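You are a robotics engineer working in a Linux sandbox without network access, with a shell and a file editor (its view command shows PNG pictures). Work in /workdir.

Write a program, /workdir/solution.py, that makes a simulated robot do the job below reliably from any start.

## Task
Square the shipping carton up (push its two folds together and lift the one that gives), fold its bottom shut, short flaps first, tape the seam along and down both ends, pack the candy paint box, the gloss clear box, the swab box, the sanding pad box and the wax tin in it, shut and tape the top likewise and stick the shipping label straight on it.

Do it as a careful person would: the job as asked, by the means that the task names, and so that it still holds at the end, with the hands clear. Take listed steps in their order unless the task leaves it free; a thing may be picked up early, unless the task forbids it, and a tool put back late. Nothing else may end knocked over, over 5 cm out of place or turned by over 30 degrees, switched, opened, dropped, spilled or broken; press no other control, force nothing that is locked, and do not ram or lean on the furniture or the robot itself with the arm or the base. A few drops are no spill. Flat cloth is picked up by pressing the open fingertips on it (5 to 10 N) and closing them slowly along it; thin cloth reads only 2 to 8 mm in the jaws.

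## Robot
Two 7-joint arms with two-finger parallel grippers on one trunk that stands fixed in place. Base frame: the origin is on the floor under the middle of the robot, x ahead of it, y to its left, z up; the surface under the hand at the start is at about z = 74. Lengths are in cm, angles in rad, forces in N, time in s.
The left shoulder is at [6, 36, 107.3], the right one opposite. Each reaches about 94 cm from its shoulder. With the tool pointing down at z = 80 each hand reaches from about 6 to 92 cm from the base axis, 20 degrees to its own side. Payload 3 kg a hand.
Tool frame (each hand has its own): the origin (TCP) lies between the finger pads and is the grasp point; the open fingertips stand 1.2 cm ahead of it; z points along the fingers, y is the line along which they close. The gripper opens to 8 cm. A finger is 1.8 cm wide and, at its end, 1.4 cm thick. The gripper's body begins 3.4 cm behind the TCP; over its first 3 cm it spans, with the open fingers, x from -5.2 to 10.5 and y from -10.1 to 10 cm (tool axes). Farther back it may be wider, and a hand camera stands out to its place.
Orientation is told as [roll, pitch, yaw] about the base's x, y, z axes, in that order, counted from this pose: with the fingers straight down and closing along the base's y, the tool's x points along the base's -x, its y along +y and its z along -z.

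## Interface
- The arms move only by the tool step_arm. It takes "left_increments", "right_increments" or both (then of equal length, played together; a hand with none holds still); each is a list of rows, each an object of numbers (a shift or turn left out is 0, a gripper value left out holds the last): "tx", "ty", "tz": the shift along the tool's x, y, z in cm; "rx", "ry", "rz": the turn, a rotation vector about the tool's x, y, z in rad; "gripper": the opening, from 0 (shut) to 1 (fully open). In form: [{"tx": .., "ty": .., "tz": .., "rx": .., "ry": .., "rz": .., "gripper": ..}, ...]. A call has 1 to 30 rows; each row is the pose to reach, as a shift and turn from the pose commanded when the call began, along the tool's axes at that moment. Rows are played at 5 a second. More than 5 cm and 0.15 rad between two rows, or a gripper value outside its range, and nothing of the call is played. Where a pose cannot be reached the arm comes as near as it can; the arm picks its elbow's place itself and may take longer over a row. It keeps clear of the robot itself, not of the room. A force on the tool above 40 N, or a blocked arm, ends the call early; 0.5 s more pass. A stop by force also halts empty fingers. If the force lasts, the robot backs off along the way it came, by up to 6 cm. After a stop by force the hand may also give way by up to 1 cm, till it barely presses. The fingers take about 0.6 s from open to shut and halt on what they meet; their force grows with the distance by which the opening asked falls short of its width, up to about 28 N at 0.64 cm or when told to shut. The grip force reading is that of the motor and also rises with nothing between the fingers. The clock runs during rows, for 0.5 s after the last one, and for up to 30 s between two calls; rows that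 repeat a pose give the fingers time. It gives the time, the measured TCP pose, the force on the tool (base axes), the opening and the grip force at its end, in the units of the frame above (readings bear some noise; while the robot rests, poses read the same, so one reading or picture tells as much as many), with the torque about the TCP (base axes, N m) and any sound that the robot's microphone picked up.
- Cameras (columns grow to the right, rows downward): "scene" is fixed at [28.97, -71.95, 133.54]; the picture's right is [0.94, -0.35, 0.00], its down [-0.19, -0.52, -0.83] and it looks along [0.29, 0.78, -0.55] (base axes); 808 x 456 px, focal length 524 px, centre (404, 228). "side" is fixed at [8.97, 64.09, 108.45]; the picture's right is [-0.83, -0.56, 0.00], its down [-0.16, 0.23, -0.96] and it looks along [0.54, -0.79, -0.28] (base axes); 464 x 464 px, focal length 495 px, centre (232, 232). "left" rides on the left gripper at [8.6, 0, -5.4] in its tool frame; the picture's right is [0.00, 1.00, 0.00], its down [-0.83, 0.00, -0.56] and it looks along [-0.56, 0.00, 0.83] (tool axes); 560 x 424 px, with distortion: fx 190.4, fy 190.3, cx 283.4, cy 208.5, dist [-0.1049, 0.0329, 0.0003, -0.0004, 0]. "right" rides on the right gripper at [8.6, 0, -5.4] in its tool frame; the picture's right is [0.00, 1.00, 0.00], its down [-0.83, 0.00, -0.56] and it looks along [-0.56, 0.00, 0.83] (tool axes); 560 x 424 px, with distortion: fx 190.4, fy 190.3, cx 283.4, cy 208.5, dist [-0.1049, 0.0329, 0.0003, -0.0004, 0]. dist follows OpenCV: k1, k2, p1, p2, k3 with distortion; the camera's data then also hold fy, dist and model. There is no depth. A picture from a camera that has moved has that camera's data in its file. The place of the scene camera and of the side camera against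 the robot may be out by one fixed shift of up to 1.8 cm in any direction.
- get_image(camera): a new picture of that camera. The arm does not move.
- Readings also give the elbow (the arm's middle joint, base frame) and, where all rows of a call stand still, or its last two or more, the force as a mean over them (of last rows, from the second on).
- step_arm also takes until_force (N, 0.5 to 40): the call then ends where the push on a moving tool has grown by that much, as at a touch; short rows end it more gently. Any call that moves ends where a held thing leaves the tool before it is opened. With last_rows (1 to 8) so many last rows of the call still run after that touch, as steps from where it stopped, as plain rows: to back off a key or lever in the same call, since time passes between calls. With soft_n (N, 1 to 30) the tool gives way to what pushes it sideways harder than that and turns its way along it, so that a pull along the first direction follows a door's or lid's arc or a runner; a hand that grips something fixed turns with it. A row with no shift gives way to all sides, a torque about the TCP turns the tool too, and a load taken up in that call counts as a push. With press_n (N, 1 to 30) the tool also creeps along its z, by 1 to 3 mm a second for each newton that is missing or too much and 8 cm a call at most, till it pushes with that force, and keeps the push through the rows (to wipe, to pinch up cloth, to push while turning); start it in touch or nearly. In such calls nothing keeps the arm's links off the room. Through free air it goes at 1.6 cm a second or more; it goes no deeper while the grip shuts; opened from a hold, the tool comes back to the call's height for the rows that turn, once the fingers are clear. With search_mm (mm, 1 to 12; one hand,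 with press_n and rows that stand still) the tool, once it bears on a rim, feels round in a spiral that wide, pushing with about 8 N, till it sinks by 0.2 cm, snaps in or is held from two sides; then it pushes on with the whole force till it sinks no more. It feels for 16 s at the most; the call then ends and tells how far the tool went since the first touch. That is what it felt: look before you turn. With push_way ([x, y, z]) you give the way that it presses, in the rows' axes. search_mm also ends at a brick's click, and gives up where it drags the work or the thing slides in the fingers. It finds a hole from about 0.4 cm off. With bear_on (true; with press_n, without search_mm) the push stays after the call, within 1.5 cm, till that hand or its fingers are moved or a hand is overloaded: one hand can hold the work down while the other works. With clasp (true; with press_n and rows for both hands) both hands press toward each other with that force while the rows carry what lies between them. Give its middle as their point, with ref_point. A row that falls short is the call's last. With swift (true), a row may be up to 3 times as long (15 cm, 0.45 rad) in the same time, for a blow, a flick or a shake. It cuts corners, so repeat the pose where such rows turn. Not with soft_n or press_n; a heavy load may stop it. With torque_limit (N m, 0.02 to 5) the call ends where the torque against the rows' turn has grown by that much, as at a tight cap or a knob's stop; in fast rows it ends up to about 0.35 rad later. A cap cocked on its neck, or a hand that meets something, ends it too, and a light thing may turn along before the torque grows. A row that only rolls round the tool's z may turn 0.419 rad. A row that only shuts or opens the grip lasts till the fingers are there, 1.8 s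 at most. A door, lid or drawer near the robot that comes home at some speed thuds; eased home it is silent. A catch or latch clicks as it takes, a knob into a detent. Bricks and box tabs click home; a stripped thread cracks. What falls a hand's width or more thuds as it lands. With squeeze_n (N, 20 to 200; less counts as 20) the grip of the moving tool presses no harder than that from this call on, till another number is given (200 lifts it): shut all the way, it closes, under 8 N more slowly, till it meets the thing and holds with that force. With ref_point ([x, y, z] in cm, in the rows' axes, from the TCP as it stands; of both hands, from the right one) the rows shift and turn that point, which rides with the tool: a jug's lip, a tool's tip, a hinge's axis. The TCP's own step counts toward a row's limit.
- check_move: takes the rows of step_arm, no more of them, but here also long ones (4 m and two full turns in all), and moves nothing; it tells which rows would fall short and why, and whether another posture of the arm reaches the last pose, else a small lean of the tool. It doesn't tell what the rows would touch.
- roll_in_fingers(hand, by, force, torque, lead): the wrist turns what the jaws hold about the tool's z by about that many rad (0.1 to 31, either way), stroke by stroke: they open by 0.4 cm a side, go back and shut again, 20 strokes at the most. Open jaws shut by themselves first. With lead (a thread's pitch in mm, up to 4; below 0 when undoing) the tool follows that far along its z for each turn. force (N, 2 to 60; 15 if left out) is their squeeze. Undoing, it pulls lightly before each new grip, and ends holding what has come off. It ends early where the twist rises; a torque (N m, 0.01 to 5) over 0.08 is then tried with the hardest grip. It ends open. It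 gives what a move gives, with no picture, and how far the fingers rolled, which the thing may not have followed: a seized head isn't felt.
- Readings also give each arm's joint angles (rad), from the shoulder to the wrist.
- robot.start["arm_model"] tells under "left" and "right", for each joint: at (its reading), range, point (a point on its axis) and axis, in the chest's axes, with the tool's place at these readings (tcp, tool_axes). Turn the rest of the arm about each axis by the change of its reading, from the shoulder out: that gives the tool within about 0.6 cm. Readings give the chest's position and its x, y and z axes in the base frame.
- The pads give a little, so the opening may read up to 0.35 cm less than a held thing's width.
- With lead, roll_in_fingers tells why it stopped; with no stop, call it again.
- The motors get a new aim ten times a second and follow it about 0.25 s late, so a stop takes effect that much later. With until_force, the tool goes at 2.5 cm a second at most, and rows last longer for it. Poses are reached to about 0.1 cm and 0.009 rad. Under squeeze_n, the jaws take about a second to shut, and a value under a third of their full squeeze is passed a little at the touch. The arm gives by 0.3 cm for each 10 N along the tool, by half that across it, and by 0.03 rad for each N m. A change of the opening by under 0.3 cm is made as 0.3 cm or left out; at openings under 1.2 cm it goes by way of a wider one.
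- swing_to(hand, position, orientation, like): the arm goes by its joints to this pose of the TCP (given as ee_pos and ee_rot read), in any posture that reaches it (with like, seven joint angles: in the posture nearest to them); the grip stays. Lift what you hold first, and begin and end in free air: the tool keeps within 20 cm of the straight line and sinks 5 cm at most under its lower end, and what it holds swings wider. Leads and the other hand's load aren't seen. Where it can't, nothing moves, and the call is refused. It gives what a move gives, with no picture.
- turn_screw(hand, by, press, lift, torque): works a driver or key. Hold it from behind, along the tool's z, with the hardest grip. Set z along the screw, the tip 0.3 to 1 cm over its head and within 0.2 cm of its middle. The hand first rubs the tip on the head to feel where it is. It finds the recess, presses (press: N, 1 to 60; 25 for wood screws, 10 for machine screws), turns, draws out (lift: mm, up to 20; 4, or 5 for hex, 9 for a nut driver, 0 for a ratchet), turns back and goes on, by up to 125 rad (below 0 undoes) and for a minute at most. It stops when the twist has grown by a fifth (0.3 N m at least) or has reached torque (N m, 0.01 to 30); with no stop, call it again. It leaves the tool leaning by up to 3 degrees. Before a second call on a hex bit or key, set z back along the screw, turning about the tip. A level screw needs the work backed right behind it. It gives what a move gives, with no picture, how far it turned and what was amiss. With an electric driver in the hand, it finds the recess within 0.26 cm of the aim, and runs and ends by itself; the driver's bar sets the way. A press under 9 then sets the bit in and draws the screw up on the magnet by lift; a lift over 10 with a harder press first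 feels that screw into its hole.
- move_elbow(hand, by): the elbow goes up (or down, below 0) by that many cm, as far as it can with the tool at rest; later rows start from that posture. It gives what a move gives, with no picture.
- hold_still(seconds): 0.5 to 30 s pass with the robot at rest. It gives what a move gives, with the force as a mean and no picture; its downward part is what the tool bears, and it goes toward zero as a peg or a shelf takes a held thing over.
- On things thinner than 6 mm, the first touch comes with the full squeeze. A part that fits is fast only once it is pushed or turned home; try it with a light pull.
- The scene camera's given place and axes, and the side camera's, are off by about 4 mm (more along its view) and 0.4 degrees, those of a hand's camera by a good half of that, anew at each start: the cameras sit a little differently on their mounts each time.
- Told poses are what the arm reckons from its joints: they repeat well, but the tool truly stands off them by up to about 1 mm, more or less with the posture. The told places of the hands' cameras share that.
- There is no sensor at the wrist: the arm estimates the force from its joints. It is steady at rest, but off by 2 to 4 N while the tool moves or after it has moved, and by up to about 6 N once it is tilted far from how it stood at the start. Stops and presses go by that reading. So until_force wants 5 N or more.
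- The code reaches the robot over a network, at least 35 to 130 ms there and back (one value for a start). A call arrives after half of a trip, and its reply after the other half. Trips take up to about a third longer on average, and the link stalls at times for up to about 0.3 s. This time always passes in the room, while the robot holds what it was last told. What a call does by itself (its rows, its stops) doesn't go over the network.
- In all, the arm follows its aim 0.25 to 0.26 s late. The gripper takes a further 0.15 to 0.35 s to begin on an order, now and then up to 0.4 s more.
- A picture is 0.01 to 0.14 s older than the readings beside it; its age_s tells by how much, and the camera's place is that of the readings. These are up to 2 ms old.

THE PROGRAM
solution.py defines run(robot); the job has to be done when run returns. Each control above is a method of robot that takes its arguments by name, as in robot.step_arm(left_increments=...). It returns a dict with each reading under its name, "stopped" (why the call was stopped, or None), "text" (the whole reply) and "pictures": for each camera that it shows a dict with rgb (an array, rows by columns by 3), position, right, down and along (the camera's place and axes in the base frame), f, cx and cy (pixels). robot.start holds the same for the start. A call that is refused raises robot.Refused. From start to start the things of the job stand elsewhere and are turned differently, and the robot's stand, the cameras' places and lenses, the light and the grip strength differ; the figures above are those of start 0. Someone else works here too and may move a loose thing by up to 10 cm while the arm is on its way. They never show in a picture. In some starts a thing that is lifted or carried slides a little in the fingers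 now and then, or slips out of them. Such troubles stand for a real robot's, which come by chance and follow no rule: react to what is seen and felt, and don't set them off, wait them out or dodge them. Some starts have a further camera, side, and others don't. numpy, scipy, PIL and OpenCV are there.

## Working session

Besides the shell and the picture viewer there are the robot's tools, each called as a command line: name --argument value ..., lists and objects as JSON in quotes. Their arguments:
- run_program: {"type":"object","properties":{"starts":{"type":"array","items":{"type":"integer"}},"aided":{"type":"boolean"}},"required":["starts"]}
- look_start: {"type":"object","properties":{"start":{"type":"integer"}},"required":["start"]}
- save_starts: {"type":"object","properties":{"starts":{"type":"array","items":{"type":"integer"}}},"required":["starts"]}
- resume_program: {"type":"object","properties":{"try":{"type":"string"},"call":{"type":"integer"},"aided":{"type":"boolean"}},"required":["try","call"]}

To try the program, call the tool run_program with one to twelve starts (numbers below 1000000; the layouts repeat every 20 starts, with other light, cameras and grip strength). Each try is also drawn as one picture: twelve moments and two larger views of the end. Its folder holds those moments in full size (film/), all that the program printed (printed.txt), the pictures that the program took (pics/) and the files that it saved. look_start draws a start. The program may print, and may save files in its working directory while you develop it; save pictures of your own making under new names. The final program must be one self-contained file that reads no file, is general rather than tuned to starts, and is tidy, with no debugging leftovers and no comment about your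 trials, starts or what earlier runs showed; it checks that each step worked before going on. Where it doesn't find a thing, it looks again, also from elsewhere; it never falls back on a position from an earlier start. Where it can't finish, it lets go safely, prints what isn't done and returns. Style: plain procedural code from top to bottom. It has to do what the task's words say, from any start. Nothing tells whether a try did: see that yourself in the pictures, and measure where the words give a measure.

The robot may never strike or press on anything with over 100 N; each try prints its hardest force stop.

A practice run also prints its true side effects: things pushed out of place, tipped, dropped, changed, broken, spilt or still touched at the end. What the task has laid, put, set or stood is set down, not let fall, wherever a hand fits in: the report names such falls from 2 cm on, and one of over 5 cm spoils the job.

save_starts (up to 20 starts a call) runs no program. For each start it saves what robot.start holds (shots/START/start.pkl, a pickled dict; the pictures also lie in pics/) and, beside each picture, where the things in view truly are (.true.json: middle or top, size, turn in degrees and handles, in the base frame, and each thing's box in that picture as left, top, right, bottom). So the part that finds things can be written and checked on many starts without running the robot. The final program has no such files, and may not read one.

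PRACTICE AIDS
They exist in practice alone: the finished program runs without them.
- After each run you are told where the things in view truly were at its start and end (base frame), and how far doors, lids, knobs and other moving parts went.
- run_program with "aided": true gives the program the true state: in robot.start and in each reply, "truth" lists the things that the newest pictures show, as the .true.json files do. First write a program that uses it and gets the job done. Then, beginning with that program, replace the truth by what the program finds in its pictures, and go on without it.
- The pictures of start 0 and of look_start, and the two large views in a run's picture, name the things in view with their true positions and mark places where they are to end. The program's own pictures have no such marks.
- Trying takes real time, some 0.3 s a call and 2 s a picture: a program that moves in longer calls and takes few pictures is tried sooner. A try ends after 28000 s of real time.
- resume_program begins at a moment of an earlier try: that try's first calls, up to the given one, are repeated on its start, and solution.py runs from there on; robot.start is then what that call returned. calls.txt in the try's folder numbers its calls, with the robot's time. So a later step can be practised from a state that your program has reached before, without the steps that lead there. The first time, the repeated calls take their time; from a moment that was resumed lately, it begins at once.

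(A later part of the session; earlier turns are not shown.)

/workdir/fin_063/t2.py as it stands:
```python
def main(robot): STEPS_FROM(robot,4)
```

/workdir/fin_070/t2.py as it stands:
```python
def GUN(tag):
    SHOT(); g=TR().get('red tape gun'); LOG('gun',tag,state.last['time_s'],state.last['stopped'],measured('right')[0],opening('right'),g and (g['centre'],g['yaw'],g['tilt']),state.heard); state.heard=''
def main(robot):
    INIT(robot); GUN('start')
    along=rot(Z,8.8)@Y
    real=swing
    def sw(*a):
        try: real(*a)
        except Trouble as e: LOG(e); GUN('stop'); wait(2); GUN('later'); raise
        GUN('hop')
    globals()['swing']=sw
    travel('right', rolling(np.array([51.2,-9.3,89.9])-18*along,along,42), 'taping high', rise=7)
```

```bash
cd /workdir; cat fin/f_tape.py; cat fin/t2.py; cat mk2.sh
```

```text
# ---------------------------------------------------------------- the tape gun

GUN_HOLD = axes([sin(31), 0, -cos(31)], X)    # the right hand's axes in the gun's frame


def holding_gun(origin, frame):
    """The right hand's pose that puts the gun at this pose."""
    return origin + frame @ GUN_GRIP, frame @ GUN_HOLD


def at_gun(place, above=0.0):
    return holding_gun(at_height(place, GUN_HEIGHT + above), rot(Z, place[2]))


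def rolling(point, along, lean):
    """The right hand's pose with the gun's roller at a point and its handle trailing by lean."""
    forward, to_roll = along * sin(lean) - Z * cos(lean), -along * cos(lean) - Z * sin(lean)
    frame = np.column_stack([forward, to_roll, np.cross(forward, to_roll)])
    return holding_gun(point - frame @ GUN_ROLLER, frame)


def holds_gun():
    return abs(opening('right') - GUN_WIDTH) < 1


def hub_in_fingers():
    """How far the hub of the held gun is seen from where it belongs, along the tool's z and x."""
    (tcp, tool), pads = measured('right'), np.column_stack([Z, X, Y])
    view = seen_from(look('right', 8), tcp, tool @ pads)
    seen, quality = match([view], 'red', [(face - GUN_GRIP) @ GUN_HOLD @ pads for face in GUN_HUB], (0, 0, 0), 4, 0, 0.5)
    LOG('hub', seen[:2], quality, opening('right'), SLIP())
    return seen if quality > 0.4 else np.full(3, np.inf)


def gun_sits_well():
    return holds_gun() and near(hub_in_fingers(), state.hub, 0.7, 1)


def find_gun():
    """Search the right half of the bench for the gun. Gives its place and its attitude."""
    looks = {(attitude, yaw): gun_looks(attitude, yaw)
             for attitude in ('hub up', 'hub down', 'on edge') for yaw in (-120, 0, 120)}
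    place, (attitude, yaw), views = find(
        'the tape gun', lambda target, higher: [look_from('right', view_pose(target, -X, 6, 106 + higher))],
        looks, GUN_AREA + [9, -4, 0], 29, 60, 0.33, step=1.5)
    if attitude == 'hub up' and match(views, *looks[attitude, yaw], place, 0, 0)[1] < 0.45:
        raise Trouble('the tape gun was not seen clearly')
    return place + Z * yaw, attitude


def over_gun(place, way, above, camera):
    """Fingers down on the gun's handle, way in front of its middle, the camera to the gun's front (1) or rear (-1)."""
    forward = rot(Z, place[2]) @ X
    return at_height(place, GUN_HEIGHT + 0.5 + above) + forward * way, axes(-Z, camera * forward)


def grip_gun_from_above(place, attitude, way, camera):
    """Gives the place where the gun was gripped."""
    def hover(place):
        return over_gun(place, 5 - 2.6 * camera, 14, camera)

    travel('right', hover(place), 'down', roll=-half_turns(place[2] + 90 * (camera + 1)))
    place = close_in('the tape gun', 'right', hover, *gun_looks(attitude), place, 20, 4.4)
    move('right', over_gun(place, way, 6, camera))
    move('right', over_gun(place, way, -0.7 * (way < 0), camera), step=1.5, until_force=10)
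    set_grip('right', 0)
    if not holds_gun():
        raise Trouble('the tape gun is not in the fingers')
    return place


def carry_gun(place, attitude, goal):
    """Carry the lying gun low over the bench to a goal, turning it about its middle as far as the wrist allows."""
    turn = np.clip(half_turns(goal[2] - place[2]), -100, 100)
    camera, way = -1 if abs(half_turns(place[2] + turn / 2)) < 90 else 1, 5.5 if attitude == 'hub up' else 3.9
    place = grip_gun_from_above(place, attitude, way, camera)
    middle = at_height(goal, 0) + rot(Z, goal[2]) @ X * 9
    stops = [place] + [middle - rot(Z, yaw) @ X * 9 + Z * yaw for yaw in (place[2], place[2] + turn)]
    if follow([{'right': over_gun(stop, way, 10, camera)} for stop in stops], step=2, turn=0.1, may_stop=True):
        move('right', over_gun(stops[-1], way, -0.2, camera), step=0.8, until_force=12, may_stop=True)
    release_gun()


def ease_gun_over(place):
    """Push the gun that stands on the edge of its roll over on to its side plate."""
    yaw = np.clip(half_turns(place[2]), -165, 135)
    poses = [(at_height(place, TABLE + z) + rot(Z, place[2]) @ [10, aside, 0], rot(Z, yaw) @ DOWN)
             for aside, z in ((6, 24), (6, 7.7), (4.2, 7.7), (0.5, 10.6), (-3, 11), (-3, 24))]
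    travel('right', poses[0], 'down', roll=-yaw)
    set_grip('right', 0)
    follow([{'right': pose} for pose in poses[1:-1]], step=1, until_force=10, may_stop=True)
    move('right', poses[-1], grip=4.4)


def release_gun():
    set_grip('right', 4.4)
    shift('right', Z * 12, step=2, squeeze_n=200)


def over_lane(way, tilt):
    """The pose from which the gun hangs over the lane, with the fingers tilted along it."""
    lane = rot(Z, GUN_LANE[2])
    return at_height(GUN_LANE, GUN_HEIGHT + 30) + lane @ X * way, lane @ rot(Y, -tilt) @ DOWN


def tip_gun_over(direction, turning):
    """Stand the hanging gun on its roller and lay it down. The hand goes up (1) or down (-1) the lane on an arc,
    and turns its fingers down between two angles of it."""
    shift('right', -Z * 16, step=0.5, until_force=6, may_stop=True)
    start, towards = measured('right'), rot(Z, GUN_LANE[2]) @ X * direction
    radius = start[0][2] - GUN_HEIGHT - 0.5
    LOG('touch', start[0], FF())
    follow([{'right': (start[0] + (towards * sin(angle) + Z * (cos(angle) - 1)) * radius,
                       between(start, over_lane(0, 0), np.interp(angle, turning, (0, 1)))[1])}
            for angle in np.linspace(0, 90, 31)[1:]], until_force=22, may_stop=True)
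    LOG('laid', measured('right')[0], FF(), opening('right'))
    release_gun()


def flip_gun(place):
    """Lift the gun that lies hub down by the end of its handle, so that it hangs, and lay it down the other way."""
    grip_gun_from_above(place, 'hub down', -3.6, 1)
    for pose in over_lane(2, -20), over_lane(10, 55):
        move('right', pose, step=1.5, turn=0.06, squeeze_n=20)
        LOG('flip', SLIP(), TR().get('red tape gun', {}).get('tilt'), opening('right'))
    tip_gun_over(-1, (40, 80))


def fit_handle(views, place, height, pitch, scales):
    """Narrow down the place, height and pitch of the gun's handle, by ever smaller steps."""
    for scale in scales:
        slants = [(height + 4.5 * scale * up, pitch + 30 * scale * tip) for up in (-1, 0, 1) for tip in (-1, 0, 1)]
        fits = {slant: match(views, 'red', handle_shape(*slant), place, 26 * scale ** 2, 90 * scale, 1.6 * scale)
                for slant in slants}
        (height, pitch), (place, quality) = max(fits.items(), key=lambda fit: fit[1][1])
    LOG('handle', place, height, pitch, quality, [TR().get('red tape gun', {}).get(k) for k in ('handles', 'yaw', 'tilt')])
    if quality < 0.3:
        raise Trouble('the tape gun was not found')
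    return place, height, pitch


def free_gun():
    """Take the gun by the middle of its handle off whatever it leans on, and lay it on the bench."""
    def on_handle(place, height, pitch, above=0.0):
        frame = rot(Z, place[2]) @ rot(Y, pitch)
        return at_height(place, height) + frame @ Z * above, frame @ DOWN

    area, free = GUN_AREA + [17, 4, 0], GUN_AREA + [9, -2, 0]
    views = [look_from('right', view_pose(area + Y * aside, -X, back, 112)) for aside, back in ((-10, 12), (10, 12), (0, -8))]
    handle = fit_handle(views, area, 82.5, 0, (1, 0.6, 0.3))
    travel('right', on_handle(*handle, 14), 'down', roll=-handle[0][2])
    handle = fit_handle(views + [look('right')], *handle, (0.4, 0.2))
    move('right', on_handle(*handle, 5), grip=5.6)
    move('right', on_handle(*handle), step=1, until_force=10, may_stop=True)
    set_grip('right', 0)
    stops = [handle[0], at_height(free, handle[0][2]), free]
    if follow([{'right': on_handle(stop, 97, 0)} for stop in stops], step=1.5, turn=0.08, may_stop=True):
        move('right', on_handle(free, GUN_HEIGHT + 0.3, 0), step=0.8, until_force=12, may_stop=True)
    release_gun()


def tidy_gun(rest, distance, turn):
    """See that the gun lies hub up near a place. Gives its place."""
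    flipping = GUN_LANE + rot(Z, GUN_LANE[2]) @ X * 9 + Z * 180
    for _ in range(10):
        try:
            place, attitude = find_gun()
            if attitude == 'on edge':
                ease_gun_over(place)
            elif attitude == 'hub down' and near(place, flipping, 3, 15):
                flip_gun(place)
            elif attitude == 'hub down':
                carry_gun(place, attitude, flipping)
            elif near(place, rest, distance, turn):
                return place
            else:
                carry_gun(place, attitude, rest)
        except Trouble as trouble:
            print(f'The tape gun does not lie flat: {trouble}')
            release_gun()
            free_gun()
    raise Trouble('the tape gun could not be put back')


def lay_gun(place):
    """Set the gun down at a place, if it is still in the fingers, and take the hand off it."""
    if holds_gun():
        move('right', at_gun(place, -0.3), step=0.8, until_force=12, may_stop=True)
    release_gun()


def reach_for_gun():
    """Hover over the gun, with the elbow out to the side. Gives the gun's place."""
    place = tidy_gun(GUN_AREA, 15, 35)
    swing_elbow()
    travel('right', at_gun(place, 14), 'at gun')
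    return close_in('the tape gun', 'right', lambda place: at_gun(place, 8), *gun_looks('hub up'), place, 30, 4.4)


def lift_gun(place):
    """Pick the gun up by the front of its handle. True if it sits well in the fingers."""
    if not move('right', at_gun(place), step=1.5, until_force=10, may_stop=True):
        return False
    set_grip('right', 0)
    state.hub = hub_in_fingers()
    return near(state.hub, np.zeros(3), 1.5, 1) and shift('right', Z * 12, step=1.5, may_stop=True) and gun_sits_well()


def take_gun():
    """Gives the place where the gun lay."""
    rest = place = reach_for_gun()
    for _ in range(4):
        if lift_gun(place):
            return rest
        lay_gun(place)
        park('right')
        place = reach_for_gun()
    raise Trouble('the tape gun could not be held')


def put_gun_back(rest):
    """Bring the gun back from the taping. If it has slid to the end of its handle, it is laid down from there."""
    try:
        if holds_gun() and near(hub_in_fingers(), state.hub, 2.5, 1):
            travel('right', at_gun(rest, 14), 'at gun', rise=8)
            lay_gun(rest)
        elif holds_gun():
            travel('right', over_lane(-10, 45), 'gun hanging', rise=6)
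            tip_gun_over(1, (0, 45))
    except Trouble as trouble:
        if holds_gun():
            raise
        print(f'The tape gun slipped out of the fingers: {trouble}')
    park('right')
    tidy_gun(rest, 3, 15)


# ---------------------------------------------------------------- taping

def hold_flaps(place, top):
    """Hold both long flaps shut at their left end."""
    along = rot(Z, place[2]) @ Y
    spot, holding = at_height(place, top) + along * 9.5, axes(-Z * cos(23) - along * sin(23), along)
    travel('left', tip_at(spot + Z * 14, holding), 'on flaps')
    check_carton(['left'], standing_shape(top, 90, HALF_SHUT), place)
    move('left', tip_at(spot + Z * 7, holding), grip=5.6)
    move('left', tip_at(spot + Z * 0.8, holding), step=1)
    move('left', tip_at(spot - Z * 0.4, holding), step=0.2)
    LOG('held', FF())


def run_tape(place, top):
    """Run the tape up the right wall, along the seam and down the left wall."""
    middle, (across, along, _) = at_height(place, top), rot(Z, place[2]).T
    posture = 'taping high' if top == TOP_INVERTED else 'taping low'

    def gun(way, height, lean):
        return rolling(middle + along * way + Z * height, along, lean)

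    def hop(*spots):
        for spot in spots:
            move_exactly('right', gun(*spot), step=1, turn=0.1)

    def pressing(towards, newtons):
        """What press_n has to ask for, the gun being clear, so that the roller presses with so many newtons."""
        return {'towards': towards, 'press': max(1.0, newtons - force('right') @ towards)}

    def roll_on(start, end, towards, press, settle=0):
        state.aim['right'] = gun(*start)
        count = int(max(np.hypot(*np.subtract(end, start)[:2]) / 0.7, abs(end[2] - start[2]) / 3.5)) + 1
        spots = [start] * settle + list(np.linspace(start, end, count + 1)[1:])
        follow([{'right': gun(*spot)} for spot in spots], press_n=float(press),
               push_way=(gun(*np.mean([start, end], axis=0))[1].T @ towards).tolist())
        LOG_ROLL(end, middle, place[2], press)

    travel('right', gun(-18, TOP_INVERTED - top - 3, 42), posture, rise=7)
    if not gun_sits_well():
        raise Trouble('the tape gun slid in the fingers')
    move('right', gun(-15.5, -3.6, 45))
    hop((-14.3, -3.6, 45))
    roll_on((-14.3, -3.6, 45), (-14.3, -0.5, 45), **pressing(along, 10), settle=12)
    hop((-14.6, 0, 45), (-13.4, 1.8, 30), (-11.4, 1.9, 17))
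    down = pressing(-Z, 14)
    roll_on((-11.4, 1.9, 17), (-3, 1.9, 8), **down, settle=8)
    shift('left', Z * 1.5, step=0.5)
    shift('left', along * 3 + Z * 8)
    move('left', (np.array([62.0, 42.0, 112.0]), state.aim['left'][1]))
    spots = np.linspace((-3, 1.9, 8), (11.3, 1.9, -45), 5)
    for start, end in zip(spots, spots[1:]):
        roll_on(start, end, **down)
    hop((11.5, 2.6, -45), (14.1, 1.6, -60), (14.4, -0.9, -72))

    holding, corner = axes(-Z - across / 2, across), middle + along * 9 + across * 6
    travel('left', tip_at(corner + across * 10 + along * 6 + Z * 8, holding), 'over gun')
    move('left', tip_at(corner + Z * 2, holding), grip=0)
    move('left', tip_at(corner - Z * 0.5, holding), step=0.5)
    roll_on((14.4, -0.9, -72), (14.4, -4.6, -72), **pressing(-along, 10), settle=10)
    hop((14.8, -4.6, -72), (14.6, -4.6, -36))
    roll_on((14.6, -4.6, -36), (14.6, -4.65, -36), **pressing(-along, 7), settle=10)    # the blade cuts the tape
    hop((15.2, -4.6, -40))
    shift('left', Z * 3)
    shift('left', across * 10 + along * 6 + Z * 6)
    park('left')
    follow([{'right': gun(*spot)} for spot in np.linspace((16, 6, -40), (-19, 6, 0), 6)], step=3)


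def tape_seam(top):
    place = find_standing(top)[0]
    park('right')
    hold_flaps(place, top)
    rest = take_gun()
    try:
        run_tape(place, top)
    except Trouble:
        back_off('left')
        park('left')
        shift('right', Z * 12, step=1, may_stop=True)
        raise
    finally:
        put_gun_back(rest)
    place, _, views = find_standing(top)
    if min(tape_along(views, place, top)) < TAPE_SHOWS:
        raise Trouble('the tape does not cover the seam and both ends')


_follow=follow; N=[0]
def follow(waypoints,**k):
    r=_follow(waypoints,**k)
    names=[f.name for f in traceback.extract_stack()]
    if state.tag=='tapetop' and 'run_tape' in names and 'right' in waypoints[0] and N[0]<22:
        w=WHERE(np.array([51,-10,TOP_UPRIGHT]),10)
        if w[1]>6 and ('roll_on' in names or traceback.extract_stack()[-3].line=='move(hand, pose)'):
            N[0]+=1
            try: cv2.imwrite(f's_{N[0]:02d}.png',SHOT('side')['rgb'][:,:,::-1])
            except Exception: pass
            cv2.imwrite(f'c_{N[0]:02d}.png',SHOT('scene')['rgb'][:,:,::-1]); LOG('shot',N[0],np.round(w,1),FF(),state.heard,TRUE_PLACE('carton'),FLAPS())
    return r
#!/bin/bash
# dev build: fin parts + dev helpers + test main
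cd /workdir; cat fin/[a-y]_*.py parts/am.py fin/dev.py $(for f in "$@"; do echo fin/$f.py; done) > solution.py; python3 -m py_compile solution.py
```

```bash
cd /workdir; grep -n "shot" runs/084_start13/log.txt | cut -c1-220; python3 - <<'E'
import cv2,numpy as np
ims=[]
for r in ('084_start13','084_start11','084_start19'):
    row=[]
    for n in (5,6,9,10):
        im=cv2.imread(f'runs/{r}/s_{n:02d}.png')
        if im is None: im=np.zeros((464,464,3),np.uint8)
        row.append(cv2.resize(im,(464,464)))
    ims.append(np.hstack(row))
cv2.imwrite('tmp/o.png',np.vstack(ims))
E
```

```text
127:shot 1 [-0.2, 7.2, 0.8] L[-1.4,-0.7,1.8] R[2.1,-1.7,1.6] rip [50.8, -10.3, 9.93] bB=90 bT=90 fB=90 fT=90 lT=90 rT=90
129:shot 2 [-0.4, 10.9, 0.8] L[-1.4,-1.3,1.5] R[1.9,2.0,-1.9] rip [50.8, -10.25, 10.0] bB=90 bT=90 fB=90 fT=90 lT=90 rB=90 rT=90
131:shot 3 [-0.4, 11.2, 2.8] L[-1.2,-2.4,1.7] R[0.9,1.7,-4.5]  [50.8, -10.25, 10.0] bB=90 bT=90 fB=90 fT=90 lT=90 rB=90 rT=90
132:shot 4 [-0.5, 13.8, 1.7] L[-1.0,-3.0,0.8] R[2.6,0.6,-4.0]  [50.8, -10.25, 10.0] bB=90 bT=90 fB=90 fT=90 lT=90 rT=90
133:shot 5 [-0.5, 14.1, -0.9] L[-0.4,-1.2,1.3] R[-0.2,1.3,-3.9]  [50.8, -10.25, 10.0] bB=90 bT=90 fT=90 lT=90 rB=90 rT=90
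135:shot 6 [-0.5, 12.4, -4.8] L[-4.8,1.2,18.0] R[-1.1,8.8,-3.0] rip, rip, snap, rip [50.95, -10.4, 10.16] bB=90 bT=90 fT=90 lT=90 rB=90 rT=90
137:shot 7 [-0.5, 14.4, -4.5] L[-4.3,0.4,17.7] R[2.9,1.3,-4.0]  [50.95, -10.4, 10.16] bB=90 bT=90 fT=90 lT=90 rB=90 rT=90
138:shot 8 [-0.5, 14.3, -4.6] L[-4.7,2.7,18.8] R[0.5,-0.1,-3.7]  [50.95, -10.4, 10.16] bB=90 bT=90 fB=90 fT=90 lT=90 rB=90 rT=90
140:shot 9 [-0.5, 13.2, -4.7] L[-4.6,2.1,18.7] R[-0.2,3.9,-3.5] snap [50.95, -10.4, 10.16] bB=90 bT=90 fB=90 fT=90 lT=90 rB=90 rT=90
142:shot 10 [-0.4, 14.9, -4.6] L[-4.4,1.8,18.2] R[0.7,-1.9,-3.9]  [50.95, -10.45, 10.0] bB=90 bT=90 fB=90 fT=90 lT=90 rB=90 rT=90
```

View /workdir/tmp/o.png

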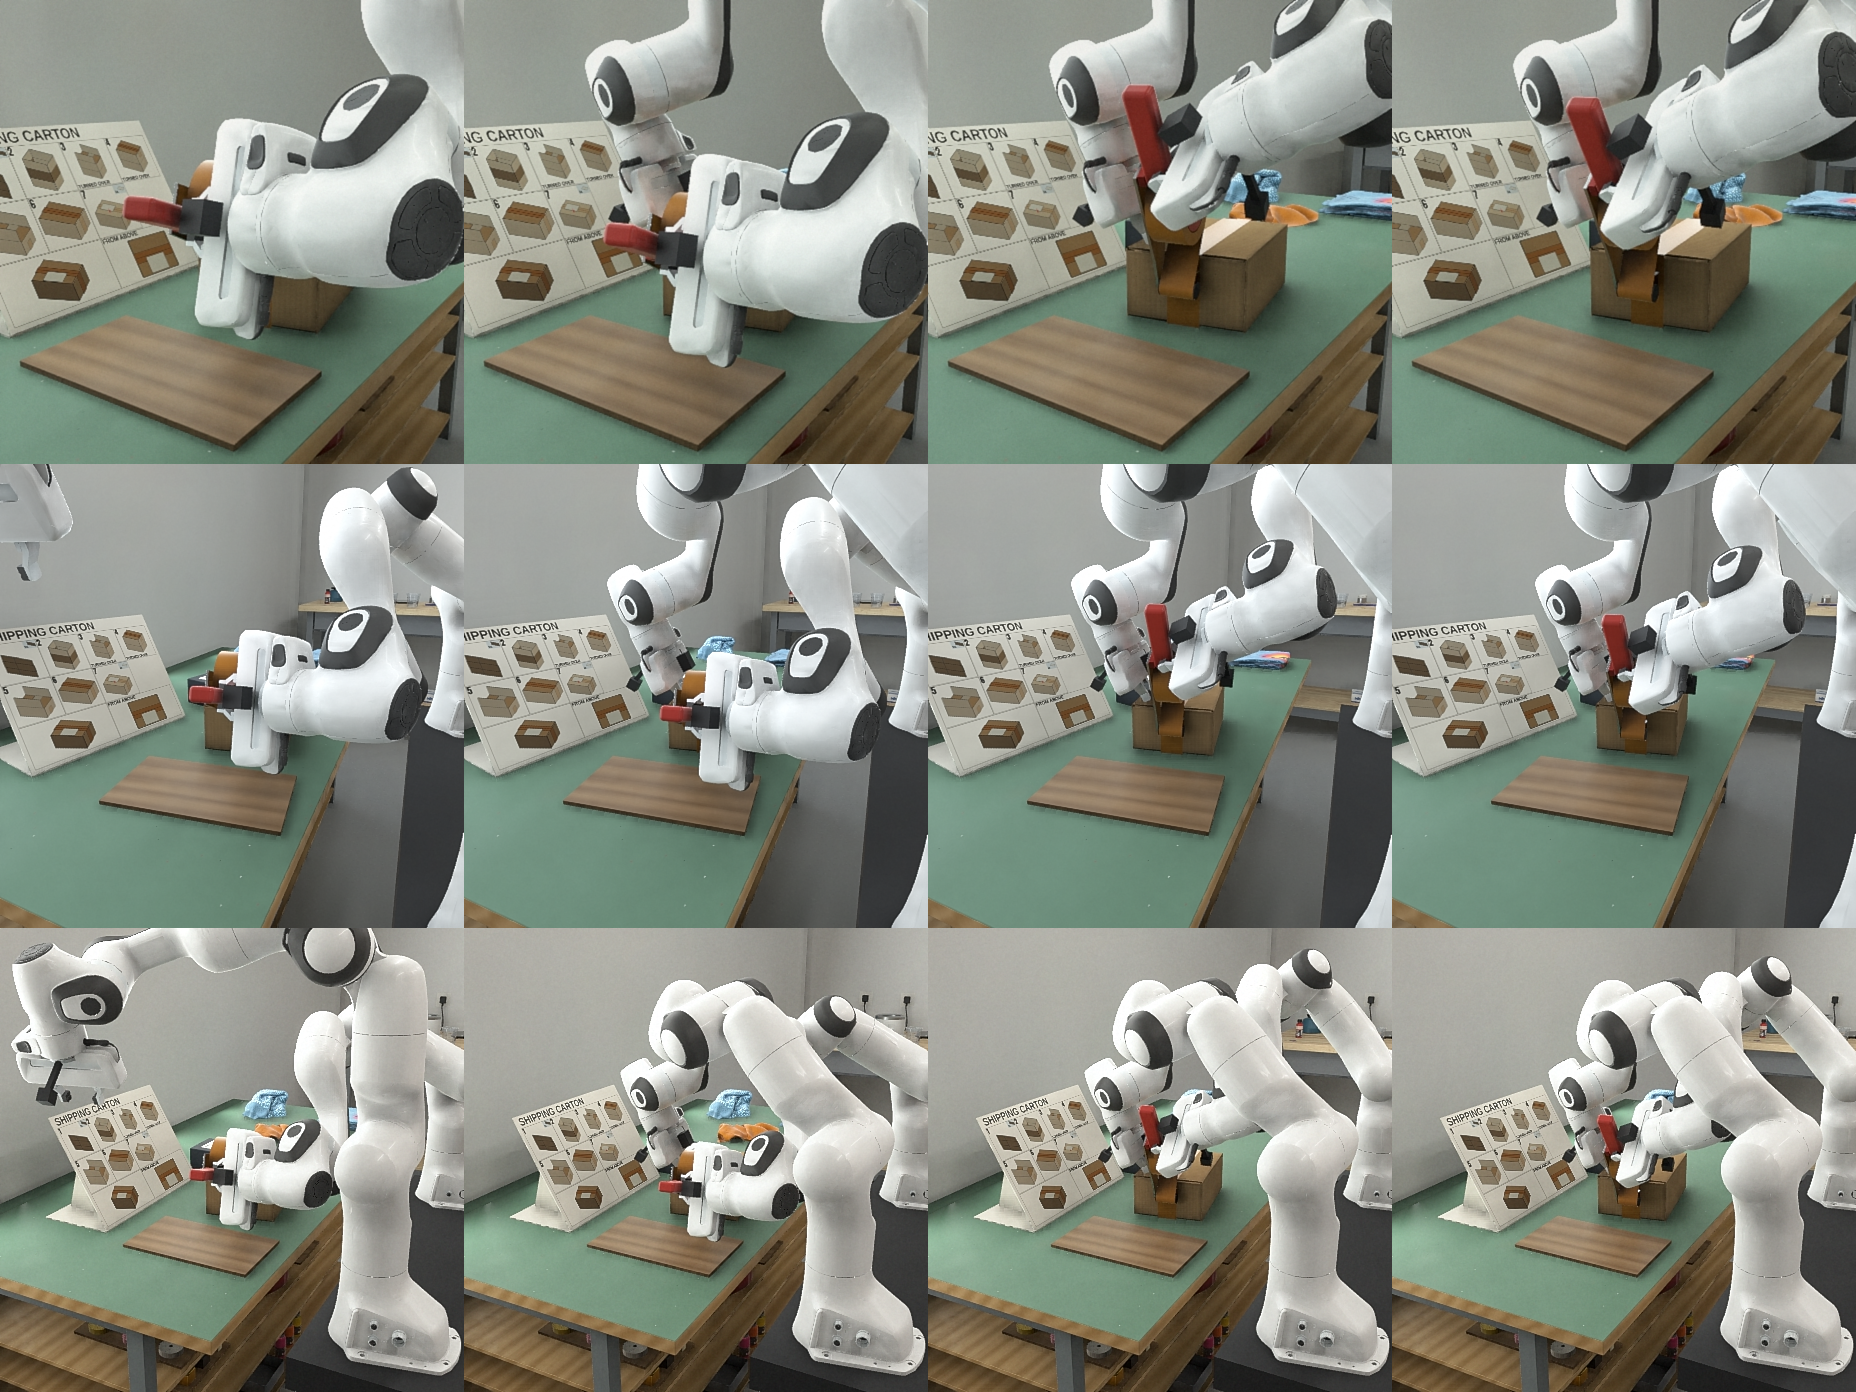

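```bash
cd /workdir; ls runs/084_start13/*.pkl | tail -14; for r in 084_start13 084_start11 084_start19; do echo $r; grep -n "shot\|snap" runs/$r/log.txt | cut -c1-170; done
```

```text
runs/084_start13/v102_tapetop_left.pkl
runs/084_start13/v103_tapetop_right.pkl
runs/084_start13/v104_sticklabe_left.pkl
runs/084_start13/v105_sticklabe_right.pkl
runs/084_start13/v106_sticklabe_left.pkl
runs/084_start13/v107_sticklabe_right.pkl
runs/084_start13/v108_sticklabe_left.pkl
runs/084_start13/v109_sticklabe_right.pkl
runs/084_start13/v110_sticklabe_right.pkl
runs/084_start13/v111_sticklabe_right.pkl
runs/084_start13/v112_sticklabe_right.pkl
runs/084_start13/v113_sticklabe_left.pkl
runs/084_start13/v114_sticklabe_left.pkl
runs/084_start13/v115_sticklabe_right.pkl
084_start13
41:SNAP heard: snap ['roll_on((14.6, -4.6, -36), (14.6, -4.65, -36), **pressing(-a'] [-0.3, 12.7, -4.7] L[-0.5,-0.5,18.3] R[1.1,3.6,-3.4]
42: roll [0.1, 12.8, -4.7] 6.1 [2.0, 3.0, -3.0] snap [-0.2, -0.1, -0.1] q7:0.63
127:shot 1 [-0.2, 7.2, 0.8] L[-1.4,-0.7,1.8] R[2.1,-1.7,1.6] rip [50.8, -10.3, 9.93] bB=90 bT=90 fB=90 fT=90 lT=90 rT=90
129:shot 2 [-0.4, 10.9, 0.8] L[-1.4,-1.3,1.5] R[1.9,2.0,-1.9] rip [50.8, -10.25, 10.0] bB=90 bT=90 fB=90 fT=90 lT=90 rB=90 rT=90
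131:shot 3 [-0.4, 11.2, 2.8] L[-1.2,-2.4,1.7] R[0.9,1.7,-4.5]  [50.8, -10.25, 10.0] bB=90 bT=90 fB=90 fT=90 lT=90 rB=90 rT=90
132:shot 4 [-0.5, 13.8, 1.7] L[-1.0,-3.0,0.8] R[2.6,0.6,-4.0]  [50.8, -10.25, 10.0] bB=90 bT=90 fB=90 fT=90 lT=90 rT=90
133:shot 5 [-0.5, 14.1, -0.9] L[-0.4,-1.2,1.3] R[-0.2,1.3,-3.9]  [50.8, -10.25, 10.0] bB=90 bT=90 fT=90 lT=90 rB=90 rT=90
134:SNAP heard: rip, rip, snap, rip ['roll_on((14.4, -0.9, -72), (14.4, -4.6, -72), **pressing(-al'] [-0.5, 12.4, -4.8] L[-4.8,1.2,18.0] R[-1.1,8.8,-3.0]
135:shot 6 [-0.5, 12.4, -4.8] L[-4.8,1.2,18.0] R[-1.1,8.8,-3.0] rip, rip, snap, rip [50.95, -10.4, 10.16] bB=90 bT=90 fT=90 lT=90 rB=90 rT=90
136: roll [-0.1, 12.7, -4.8] 9.9 [1.0, 9.0, -3.0] snap,  [-0.3, -0.1, -0.2] q2:0.71
137:shot 7 [-0.5, 14.4, -4.5] L[-4.3,0.4,17.7] R[2.9,1.3,-4.0]  [50.95, -10.4, 10.16] bB=90 bT=90 fT=90 lT=90 rB=90 rT=90
138:shot 8 [-0.5, 14.3, -4.6] L[-4.7,2.7,18.8] R[0.5,-0.1,-3.7]  [50.95, -10.4, 10.16] bB=90 bT=90 fB=90 fT=90 lT=90 rB=90 rT=90
139:SNAP heard: snap ['roll_on((14.6, -4.6, -36), (14.6, -4.65, -36), **pressing(-a'] [-0.5, 13.2, -4.7] L[-4.6,2.1,18.7] R[-0.2,3.9,-3.5]
140:shot 9 [-0.5, 13.2, -4.7] L[-4.6,2.1,18.7] R[-0.2,3.9,-3.5] snap [50.95, -10.4, 10.16] bB=90 bT=90 fB=90 fT=90 lT=90 rB=90 rT=90
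141: roll [-0.0, 13.5, -4.7] 6.8 [1.0, 4.0, -4.0] snap [-0.3, -0.0, -0.2] q7:0.48
142:shot 10 [-0.4, 14.9, -4.6] L[-4.4,1.8,18.2] R[0.7,-1.9,-3.9]  [50.95, -10.45, 10.0] bB=90 bT=90 fB=90 fT=90 lT=90 rB=90 rT=90
084_start11
40:SNAP heard: snap ['roll_on((14.6, -4.6, -36), (14.6, -4.65, -36), **pressing(-a'] [-0.2, 13.4, -4.7] L[-1.7,0.0,18.7] R[-1.2,5.5,-4.6]
41: roll [0.0, 13.1, -4.7] 9.9 [-0.0, 6.0, -5.0] snap [-0.4, -0.0, -0.1] q7:0.66
127:shot 1 [-0.4, 7.4, 0.8] L[-1.2,-2.0,-2.3] R[1.1,0.2,0.9] rip [50.85, -10.2, 10.16] bT=90 fT=90 lT=91 rB=90 rT=91
129:shot 2 [-0.5, 11.0, 0.9] L[-0.9,0.0,-1.5] R[-1.0,0.1,0.4] rip [50.85, -10.2, 10.16] bT=90 fT=90 lT=90 rB=90 rT=91
131:shot 3 [-0.4, 11.3, 2.6] L[-1.0,0.0,-2.8] R[-0.8,1.9,-8.1]  [50.85, -10.2, 10.16] bT=90 fT=90 lT=90 rB=90 rT=91
132:shot 4 [-0.4, 13.8, 1.8] L[0.7,-0.9,-2.2] R[-1.2,1.0,-4.8]  [50.85, -10.2, 10.16] bT=90 fT=90 lT=90 rB=90 rT=91
133:shot 5 [-0.5, 14.2, -0.8] L[0.3,-0.9,-1.6] R[-0.4,1.1,-5.4]  [50.85, -10.15, 10.0] bT=90 fT=90 lT=90 rB=90 rT=91
134:shot 6 [-0.5, 12.8, -4.7] L[-4.2,-0.1,18.2] R[-1.1,9.2,-4.1] rip, rip [51.05, -10.4, 10.62] bT=90 fT=90 lT=90 rB=90 rT=91
136:shot 7 [-0.4, 14.4, -4.5] L[-4.2,-0.3,18.5] R[-1.5,2.1,-4.9]  [51.05, -10.4, 10.62] bT=90 fT=90 lT=90 rB=90 rT=91
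137:shot 8 [-0.4, 14.5, -4.6] L[-4.2,0.4,18.4] R[-0.8,3.9,-6.2]  [51.05, -10.4, 10.62] bT=90 fT=90 lT=90 rB=90 rT=91
138:SNAP heard: snap ['roll_on((14.6, -4.6, -36), (14.6, -4.65, -36), **pressing(-a'] [-0.3, 13.4, -4.6] L[-4.0,-0.3,18.0] R[-1.8,7.6,-4.3]
139:shot 9 [-0.3, 13.4, -4.6] L[-4.0,-0.3,18.0] R[-1.8,7.6,-4.3] snap [51.05, -10.4, 10.62] bT=90 fT=90 lT=90 rB=90 rT=91
140: roll [0.1, 13.6, -4.6] 11.0 [-0.0, 8.0, -4.0] snap [-0.3, -0.0, 0.0] q7:0.48
141:shot 10 [-0.4, 15.1, -4.6] L[-4.2,0.1,18.2] R[0.4,0.3,-5.6]  [51.05, -10.4, 10.62] bT=90 fT=90 lT=90 rB=90 rT=91
084_start19
40:SNAP heard: snap ['roll_on((14.6, -4.6, -36), (14.6, -4.65, -36), **pressing(-a'] [-0.4, 13.0, -4.7] L[-2.0,0.9,20.1] R[-0.3,4.1,-5.5]
41: roll [0.1, 12.9, -4.7] 9.8 [0.0, 4.0, -6.0] snap [-0.6, 0.0, -0.2] q7:0.66
126:shot 1 [-0.4, 8.1, 0.7] L[-1.2,-1.7,-1.6] R[0.8,1.5,1.6] rip [50.6, -9.65, 9.42] bT=90 fT=90 lT=90 rB=90 rT=90
128:shot 2 [-0.4, 11.5, 0.7] L[-1.0,-0.7,-2.0] R[0.3,0.3,1.7] rip [50.6, -9.65, 9.42] bT=90 fT=90 lT=90 rB=90 rT=90
130:shot 3 [-0.5, 12.0, 2.7] L[-0.4,-0.9,-1.9] R[0.4,2.1,-7.1]  [50.6, -9.65, 9.42] bT=90 fT=90 lT=90 rB=90 rT=90
131:shot 4 [-0.2, 14.5, 1.7] L[-1.4,-1.8,-2.6] R[1.0,1.8,-6.6]  [50.6, -9.65, 9.42] bT=90 fT=90 lT=90 rB=90 rT=90
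132:shot 5 [-0.3, 14.8, -0.8] L[-1.2,-2.5,-2.3] R[0.4,2.2,-4.6]  [50.65, -9.65, 10.0] bT=90 fT=90 lT=90 rB=90 rT=90
133:shot 6 [-0.4, 13.2, -4.9] L[-2.2,-1.6,18.0] R[-1.2,9.9,-5.2] rip, rip [50.85, -9.9, 10.16] bT=90 fT=90 lT=90 rB=90 rT=90
135:shot 7 [-0.3, 15.1, -4.4] L[-2.6,-0.8,18.5] R[1.2,0.7,-6.0]  [50.85, -9.9, 10.16] bT=90 fT=90 lT=90 rB=90 rT=90
136:shot 8 [-0.4, 15.1, -4.5] L[-2.8,-0.2,18.8] R[-0.4,1.1,-4.3]  [50.85, -9.9, 10.16] bT=90 fT=90 lT=90 rB=90 rT=90
137:shot 9 [-0.3, 13.8, -4.6] L[-2.5,-0.5,18.4] R[0.7,3.1,-4.3]  [50.85, -9.9, 10.16] bT=90 fT=90 lT=90 rB=90 rT=90
139:SNAP heard: snap ['hop((15.2, -4.6, -40))'] [-0.2, 14.2, -4.6] L[-2.4,-0.7,18.7] R[-0.5,1.4,-5.1]
140:shot 10 [-0.4, 15.7, -4.6] L[-2.6,-0.4,18.6] R[1.7,1.5,-3.7] snap [50.85, -9.9, 10.16] bT=90 fT=90 lT=90 rB=90 rT=90
145:## stick the label on 1148.1 call  snap
```

```bash
cd /workdir; cat fin/a_head.py fin/b_move.py
```

```text
"""Set up a shipping carton, pack it, tape it shut and label it, with two arms.

Lengths are in cm and angles in degrees. A pose is (position, axes), the axes being the columns of a matrix.
A place is (x, y, yaw). On the carton, across is away from the robot and along follows the seam to the left.
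"""
from types import SimpleNamespace

import cv2
import numpy as np
from scipy.spatial.transform import Rotation

X, Y, Z = np.eye(3)
HANDS = ('left', 'right')
TABLE = 74.0
TIP = 1.2                    # fingertips ahead of the TCP
FINGER = 0.9                 # half the width of a finger
CAMERA = 8.6                 # the hand camera's place along the tool's x

LONG, SHORT, WALL, FLAP, CARD = 24.0, 17.0, 10.1, 8.6, 0.35
HINGE_LONG, HINGE_SHORT = 12.15, 8.65    # from the carton's middle to the middle planes of its walls
HALF_SHUT = 50                           # the angle to which folded long flaps spring back
TOP_INVERTED, TOP_UPRIGHT = 92.9, 84.5   # the shut flaps, with the carton on its open flaps and on its bottom

# The tape gun, from the middle of its handle: forward, towards the roll, and along the roll's axis.
GUN_GRIP, GUN_ROLLER = np.array([5.0, 0.0, 0.8]), np.array([23.4, -3.45, 0.0])
GUN_HEIGHT, GUN_WIDTH = 76.9, 2.2        # the lying gun's handle
TAPE_SHOWS = 0.08                        # the least contrast of tape on card
LABEL, LABEL_HEIGHT = 11.4, 81.5         # the label's length, and its height on the feeder
LABEL_END = 3.3, -4.1                    # where its free end goes, along and across the carton

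# The goods in the order of packing. They form a narrow stack that the short flaps can swing past.
# stowed: along, across and height above the carton's floor, the hand's place across, its lean along and its pitch across.
BOARD, FLOOR = 74.8, 74.7
GOODS = [SimpleNamespace(name=name, colour=colour, size=size, stowed=stowed) for name, colour, size, stowed in (
    ('candy paint box', 'red', (10.4, 4.0, 3.8), (2.7, 2.9, -0.25, 2.9, 7, 0)),
    ('gloss clear box', 'blue', (10.4, 4.0, 3.8), (-2.2, -2.4, -0.25, -3.9, -2, 8)),
    ('swab box', 'green', (8.0, 4.5, 2.2), (0.4, 4.2, 3.7, 3.0, 0, 0)),
    ('sanding pad box', 'yellow', (7.4, 5.2, 3.0), (-0.2, -4.45, 3.7, -3.0, 0, 0)),
    ('wax tin', 'grey', (5.2, 5.2, 2.6), (0.4, 3.0, 5.95, 3.0, 0, 0)))]

# Where there is room for both hands: for the flat carton, for folding, packing and taping, and for labelling.
FLAT_SPOT, STATION, LABEL_SPOT = np.array([[44.5, -15.0, 0.0], [51.0, -10.0, 10.0], [50.0, -5.5, 0.0]])

# A free lane in which the tape gun can be tipped over after it has slipped.
GUN_LANE = np.array([49.0, -57.0, 45.0])

# The parts of the bench that are searched for the goods, the tape gun and the label.
GOODS_AREA, GUN_AREA, LABEL_AREA = np.array([[50.0, 19.5, 0.0], [41.0, -48.0, 0.0], [69.0, -28.5, 0.0]])

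# Arm postures (joint angles) from which the moves that follow stay within the joints' ranges.
POSTURES = {
    'left down': [0.09, 0.06, 0.03, 2.21, 0.0, 0.87, 0.12],
    'right down': [0.2, -0.02, 0.13, 2.07, 0.0, 1.1, 0.32],
    'left clasp': [0.49, 0.2, 0.08, 2.32, 1.76, 0.88, 0.68],
    'right clasp': [0.03, 0.06, -0.39, 2.44, 1.05, 1.45, 0.59],
    'left at front flap': [0.38, -0.5, 0.6, 2.7, -0.1, 0.7, -0.35],
    'right at back flap': [-0.3, 0.74, 0.75, 1.2, -0.4, 1.72, -1.35],
    'left on flaps': [0.47, -0.03, 0.2, 2.18, 0.38, 0.7, -0.89],
    'left over gun': [0.06, 0.61, 0.59, 1.63, 0.0, 1.32, -2.35],
    'right elbow out': [-2.03, -0.14, 1.86, 2.5, 0.15, -0.21, -1.15],
    'right at gun': [-2.2, 0.75, 1.55, 2.72, -1.6, 0.3, -2.5],
    'right taping high': [-1.89, 1.2, 1.35, 2.5, -1.95, 0.0, 1.25],
    'right taping low': [-1.74, 1.31, 1.18, 2.37, -2.36, -0.05, 1.56],
    'right gun hanging': [-2.4, 1.5, 1.84, 2.6, -0.8, 1.0, -0.76],
    'right at label': [-0.56, 0.08, 0.71, 2.51, -2.75, 0.4, 1.25],
    'right labelling': [-1.37, 1.3, 1.51, 2.53, -0.7, 0.7, -2.64],
}

state = SimpleNamespace()


class Trouble(Exception):
    """A step that did not work."""


# ---------------------------------------------------------------- geometry

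def sin(degrees):
    return np.sin(np.radians(degrees))


def cos(degrees):
    return np.cos(np.radians(degrees))


def unit(vector):
    return np.asarray(vector, float) / np.linalg.norm(vector)


def rot(axis, degrees):
    return Rotation.from_rotvec(unit(axis) * np.radians(degrees)).as_matrix()


def axes(z, x):
    """Tool axes with the fingers along z and the camera towards x."""
    z = unit(z)
    x = unit(x - z * (x @ z))
    return np.column_stack([x, np.cross(z, x), z])


DOWN = axes(-Z, -X)


def at_height(point, z):
    return np.array([point[0], point[1], z])


def shifted(pose, by):
    return pose[0] + by, pose[1]


def raised(poses, by):
    return {hand: shifted(pose, Z * by) for hand, pose in poses.items()}


def tip_at(point, turn, edge=0):
    """The pose that puts the fingertips (edge: -1 or 1 for their edges along the tool's x) at a point."""
    return point - turn @ [edge * FINGER, 0, TIP], turn


def between(start, end, share):
    twist = Rotation.from_matrix(start[1].T @ end[1]).as_rotvec()
    return start[0] + (end[0] - start[0]) * share, start[1] @ Rotation.from_rotvec(twist * share).as_matrix()


def apart(one, other):
    """The distance (cm) and the turn (rad) between two poses."""
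    return np.linalg.norm(other[0] - one[0]), Rotation.from_matrix(one[1].T @ other[1]).magnitude()


# ---------------------------------------------------------------- moving the arms

def measured(hand):
    turn = Rotation.from_euler('xyz', state.last[hand + '_ee_rot']).as_matrix()
    return np.array(state.last[hand + '_ee_pos']), turn @ DOWN


def force(hand):
    return np.array(state.last[hand + '_wrist_force'])


def opening(hand):
    return state.last[hand + '_gripper_width']


def take_reply(reply):
    state.last = reply
    LOG_HEARD(reply)


def rows_through(waypoints, step, turn):
    """Fill a list of {hand: pose} with poses in between, so that no row is longer than step and turn."""
    rows, now = [], dict(state.aim)
    for goal in waypoints:
        gaps = [apart(now[hand], pose) for hand, pose in goal.items()]
        count = max(1, int(np.ceil(max(max(far / step, twist / turn) for far, twist in gaps) - 1e-6)))
        rows += [{hand: between(now[hand], pose, k / count) for hand, pose in goal.items()}
                 for k in range(1, count + 1)]
        now.update(goal)
    return rows


def follow(waypoints, grip=None, step=4.0, turn=0.14, may_stop=False, **options):
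    """Move one hand or both through waypoints, with the fingers opened to grip (cm). True if they got there."""
    rows = rows_through(waypoints, step, turn)
    for first in range(0, len(rows), 30):
        part, increments = rows[first:first + 30], {}
        for hand in part[0]:
            origin, frame = state.aim[hand]
            increments[hand + '_increments'] = []
            for row in part:
                values = [*frame.T @ (row[hand][0] - origin), *Rotation.from_matrix(frame.T @ row[hand][1]).as_rotvec()]
                increment = dict(zip(('tx', 'ty', 'tz', 'rx', 'ry', 'rz'), map(float, values)))
                if grip is not None:
                    increment['gripper'] = float(min(1.0, grip / 8))
                increments[hand + '_increments'].append(increment)
        take_reply(state.robot.step_arm(**increments, **options))
        state.aim.update(part[-1])
        stop = state.last['stopped']
        if stop or 'out of reach' in state.last['text']:
            LOG('!!', stop, [line[:230] for line in state.last['text'].split('\n') if 'out of reach' in line])
            state.aim.update({hand: measured(hand) for hand in part[0]})
            if not stop and all(np.less(apart(state.aim[hand], pose), (1.5, 0.1)).all() for hand, pose in part[-1].items()):
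                continue
            if may_stop:
                return False
            raise Trouble('a move ended early: ' + (stop or 'out of reach'))
    return True


def move(hand, pose, **options):
    return follow([{hand: pose}], **options)


def shift(hand, by, **options):
    return move(hand, shifted(state.aim[hand], by), **options)


def shift_both(left, right, **options):
    return follow([{'left': shifted(state.aim['left'], left), 'right': shifted(state.aim['right'], right)}], **options)


def move_exactly(hand, pose, **options):
    """Move through free air, then take out what earlier touches have left between aim and pose."""
    move(hand, pose, **options)
    state.aim[hand] = measured(hand)
    move(hand, pose)


def set_grip(hand, width):
    follow([{hand: state.aim[hand]}] * 7, grip=width, may_stop=True)


def wait(seconds):
    take_reply(state.robot.hold_still(seconds=seconds))


def arm_pose(hand, joints):
    """The tool's pose at these joint angles, and its Jacobian (shifts in units of 30 cm)."""
    model = state.arms[hand]
    turn, offset, points, hinges = np.eye(3), np.zeros(3), [], []
    for point, axis, angle in zip(np.array(model['point']), np.array(model['axis']), joints - model['at']):
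        points.append(turn @ point + offset)
        hinges.append(turn @ axis)
        joint = rot(axis, np.degrees(angle))
        offset, turn = offset + turn @ (point - joint @ point), turn @ joint
    tcp = turn @ model['tcp'] + offset
    jacobian = np.vstack([np.cross(hinges, tcp - np.array(points)).T / 30, np.transpose(hinges)])
    tool = Rotation.from_matrix(turn @ np.transpose(model['tool_axes'])).as_matrix()
    return (tcp + state.last['chest position'], tool), jacobian


def joints_for(hand, joints, position, turn=None):
    """Joint angles near the given ones that bring the tool to a position and, if given, to these axes."""
    low, high = np.transpose(state.arms[hand]['range'])
    joints, margin = np.array(joints, float), 0.25 if turn is None else 0.08
    for _ in range(40):
        (tcp, tool), jacobian = arm_pose(hand, joints)
        error = (position - tcp) / 30
        if turn is not None:
            error = np.r_[error, Rotation.from_matrix(turn @ tool.T).as_rotvec()]
        jacobian = jacobian[:len(error)]
        change = jacobian.T @ np.linalg.solve(jacobian @ jacobian.T + 2e-3 * np.eye(len(error)), error)
        largest = np.abs(change).max()
        joints = np.clip(joints + change * min(1, 0.3 / (largest + 1e-9)), low + margin, high - margin)
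        if largest < 1e-3:
            break
    return joints


def swing(hand, pose, joints):
    """Go by the joints to a pose. Where the arm finds no way, go a part of the way so and the rest in a line."""
    now = np.array(state.last[hand + '_joint angles'])
    for share in 1, 0.9, 0.8, 0.65, 0.5, 0.3:
        like = now + (joints - now) * share
        position, turn = pose if share == 1 else arm_pose(hand, like)[0]
        orientation = Rotation.from_matrix(turn @ DOWN.T).as_euler('xyz')
        try:
            take_reply(state.robot.swing_to(hand=hand, position=position.tolist(), orientation=orientation.tolist(),
                                            like=like.tolist()))
        except state.robot.Refused:
            LOG('!! refused', hand, share, like)
            continue
        state.aim[hand] = measured(hand)
        if state.last['stopped']:
            raise Trouble('a swing ended early: ' + state.last['stopped'])
        if share == 1:
            return
        break
    move(hand, pose)


def straying(hand, start, end):
    """How far the TCP leaves the straight line when the joints go from start to end."""
    one, midway, other = (arm_pose(hand, joints)[0][0] for joints in (start, (start + end) / 2, end))
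    return np.linalg.norm(midway - (one + other) / 2)


def travel(hand, pose, posture, rise=0.0, roll=0.0):
    """Go by the joints to a pose in a named posture (its last joint turned on by roll), on an arc rise high."""
    start, origin = np.array(state.last[hand + '_joint angles']), measured(hand)[0]
    end = joints_for(hand, np.array(POSTURES[f'{hand} {posture}']) + np.radians(roll) * np.eye(7)[6], *pose)
    for hops in range(1 + int(np.abs(end - start).max() / 0.8), 12):
        stops = [joints_for(hand, start + (end - start) * share,
                            origin + (pose[0] - origin) * share + Z * rise * sin(180 * share))
                 for share in np.arange(1, hops) / hops]
        if max(straying(hand, *pair) for pair in zip([start] + stops, stops + [end])) < 3:
            break
    for joints in stops:
        swing(hand, arm_pose(hand, joints)[0], joints)
    swing(hand, pose, end)


def swing_elbow():
    """Bring the right arm into the posture between those with its elbow up and those with it out to the side."""
    travel('right', arm_pose('right', np.array(POSTURES['right elbow out']))[0], 'elbow out')


def park(hand, rise=4.0):
    """Bring a hand to its own side, fingers down, clear of the work."""
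    if hand == 'right' and state.last['right_joint angles'][0] < -1.6:
        swing_elbow()
    travel(hand, (np.array([48.0, 36.0 if hand == 'left' else -44.0, 106.0]), DOWN), 'down', rise)


def back_off(hand):
    """Draw a hand back from whatever it touches, and raise it."""
    state.aim[hand] = measured(hand)
    shift(hand, -state.aim[hand][1][:, 2] * 2, step=1, may_stop=True)
    shift(hand, Z * max(2.0, 104 - state.aim[hand][0][2]), step=2, may_stop=True)
```

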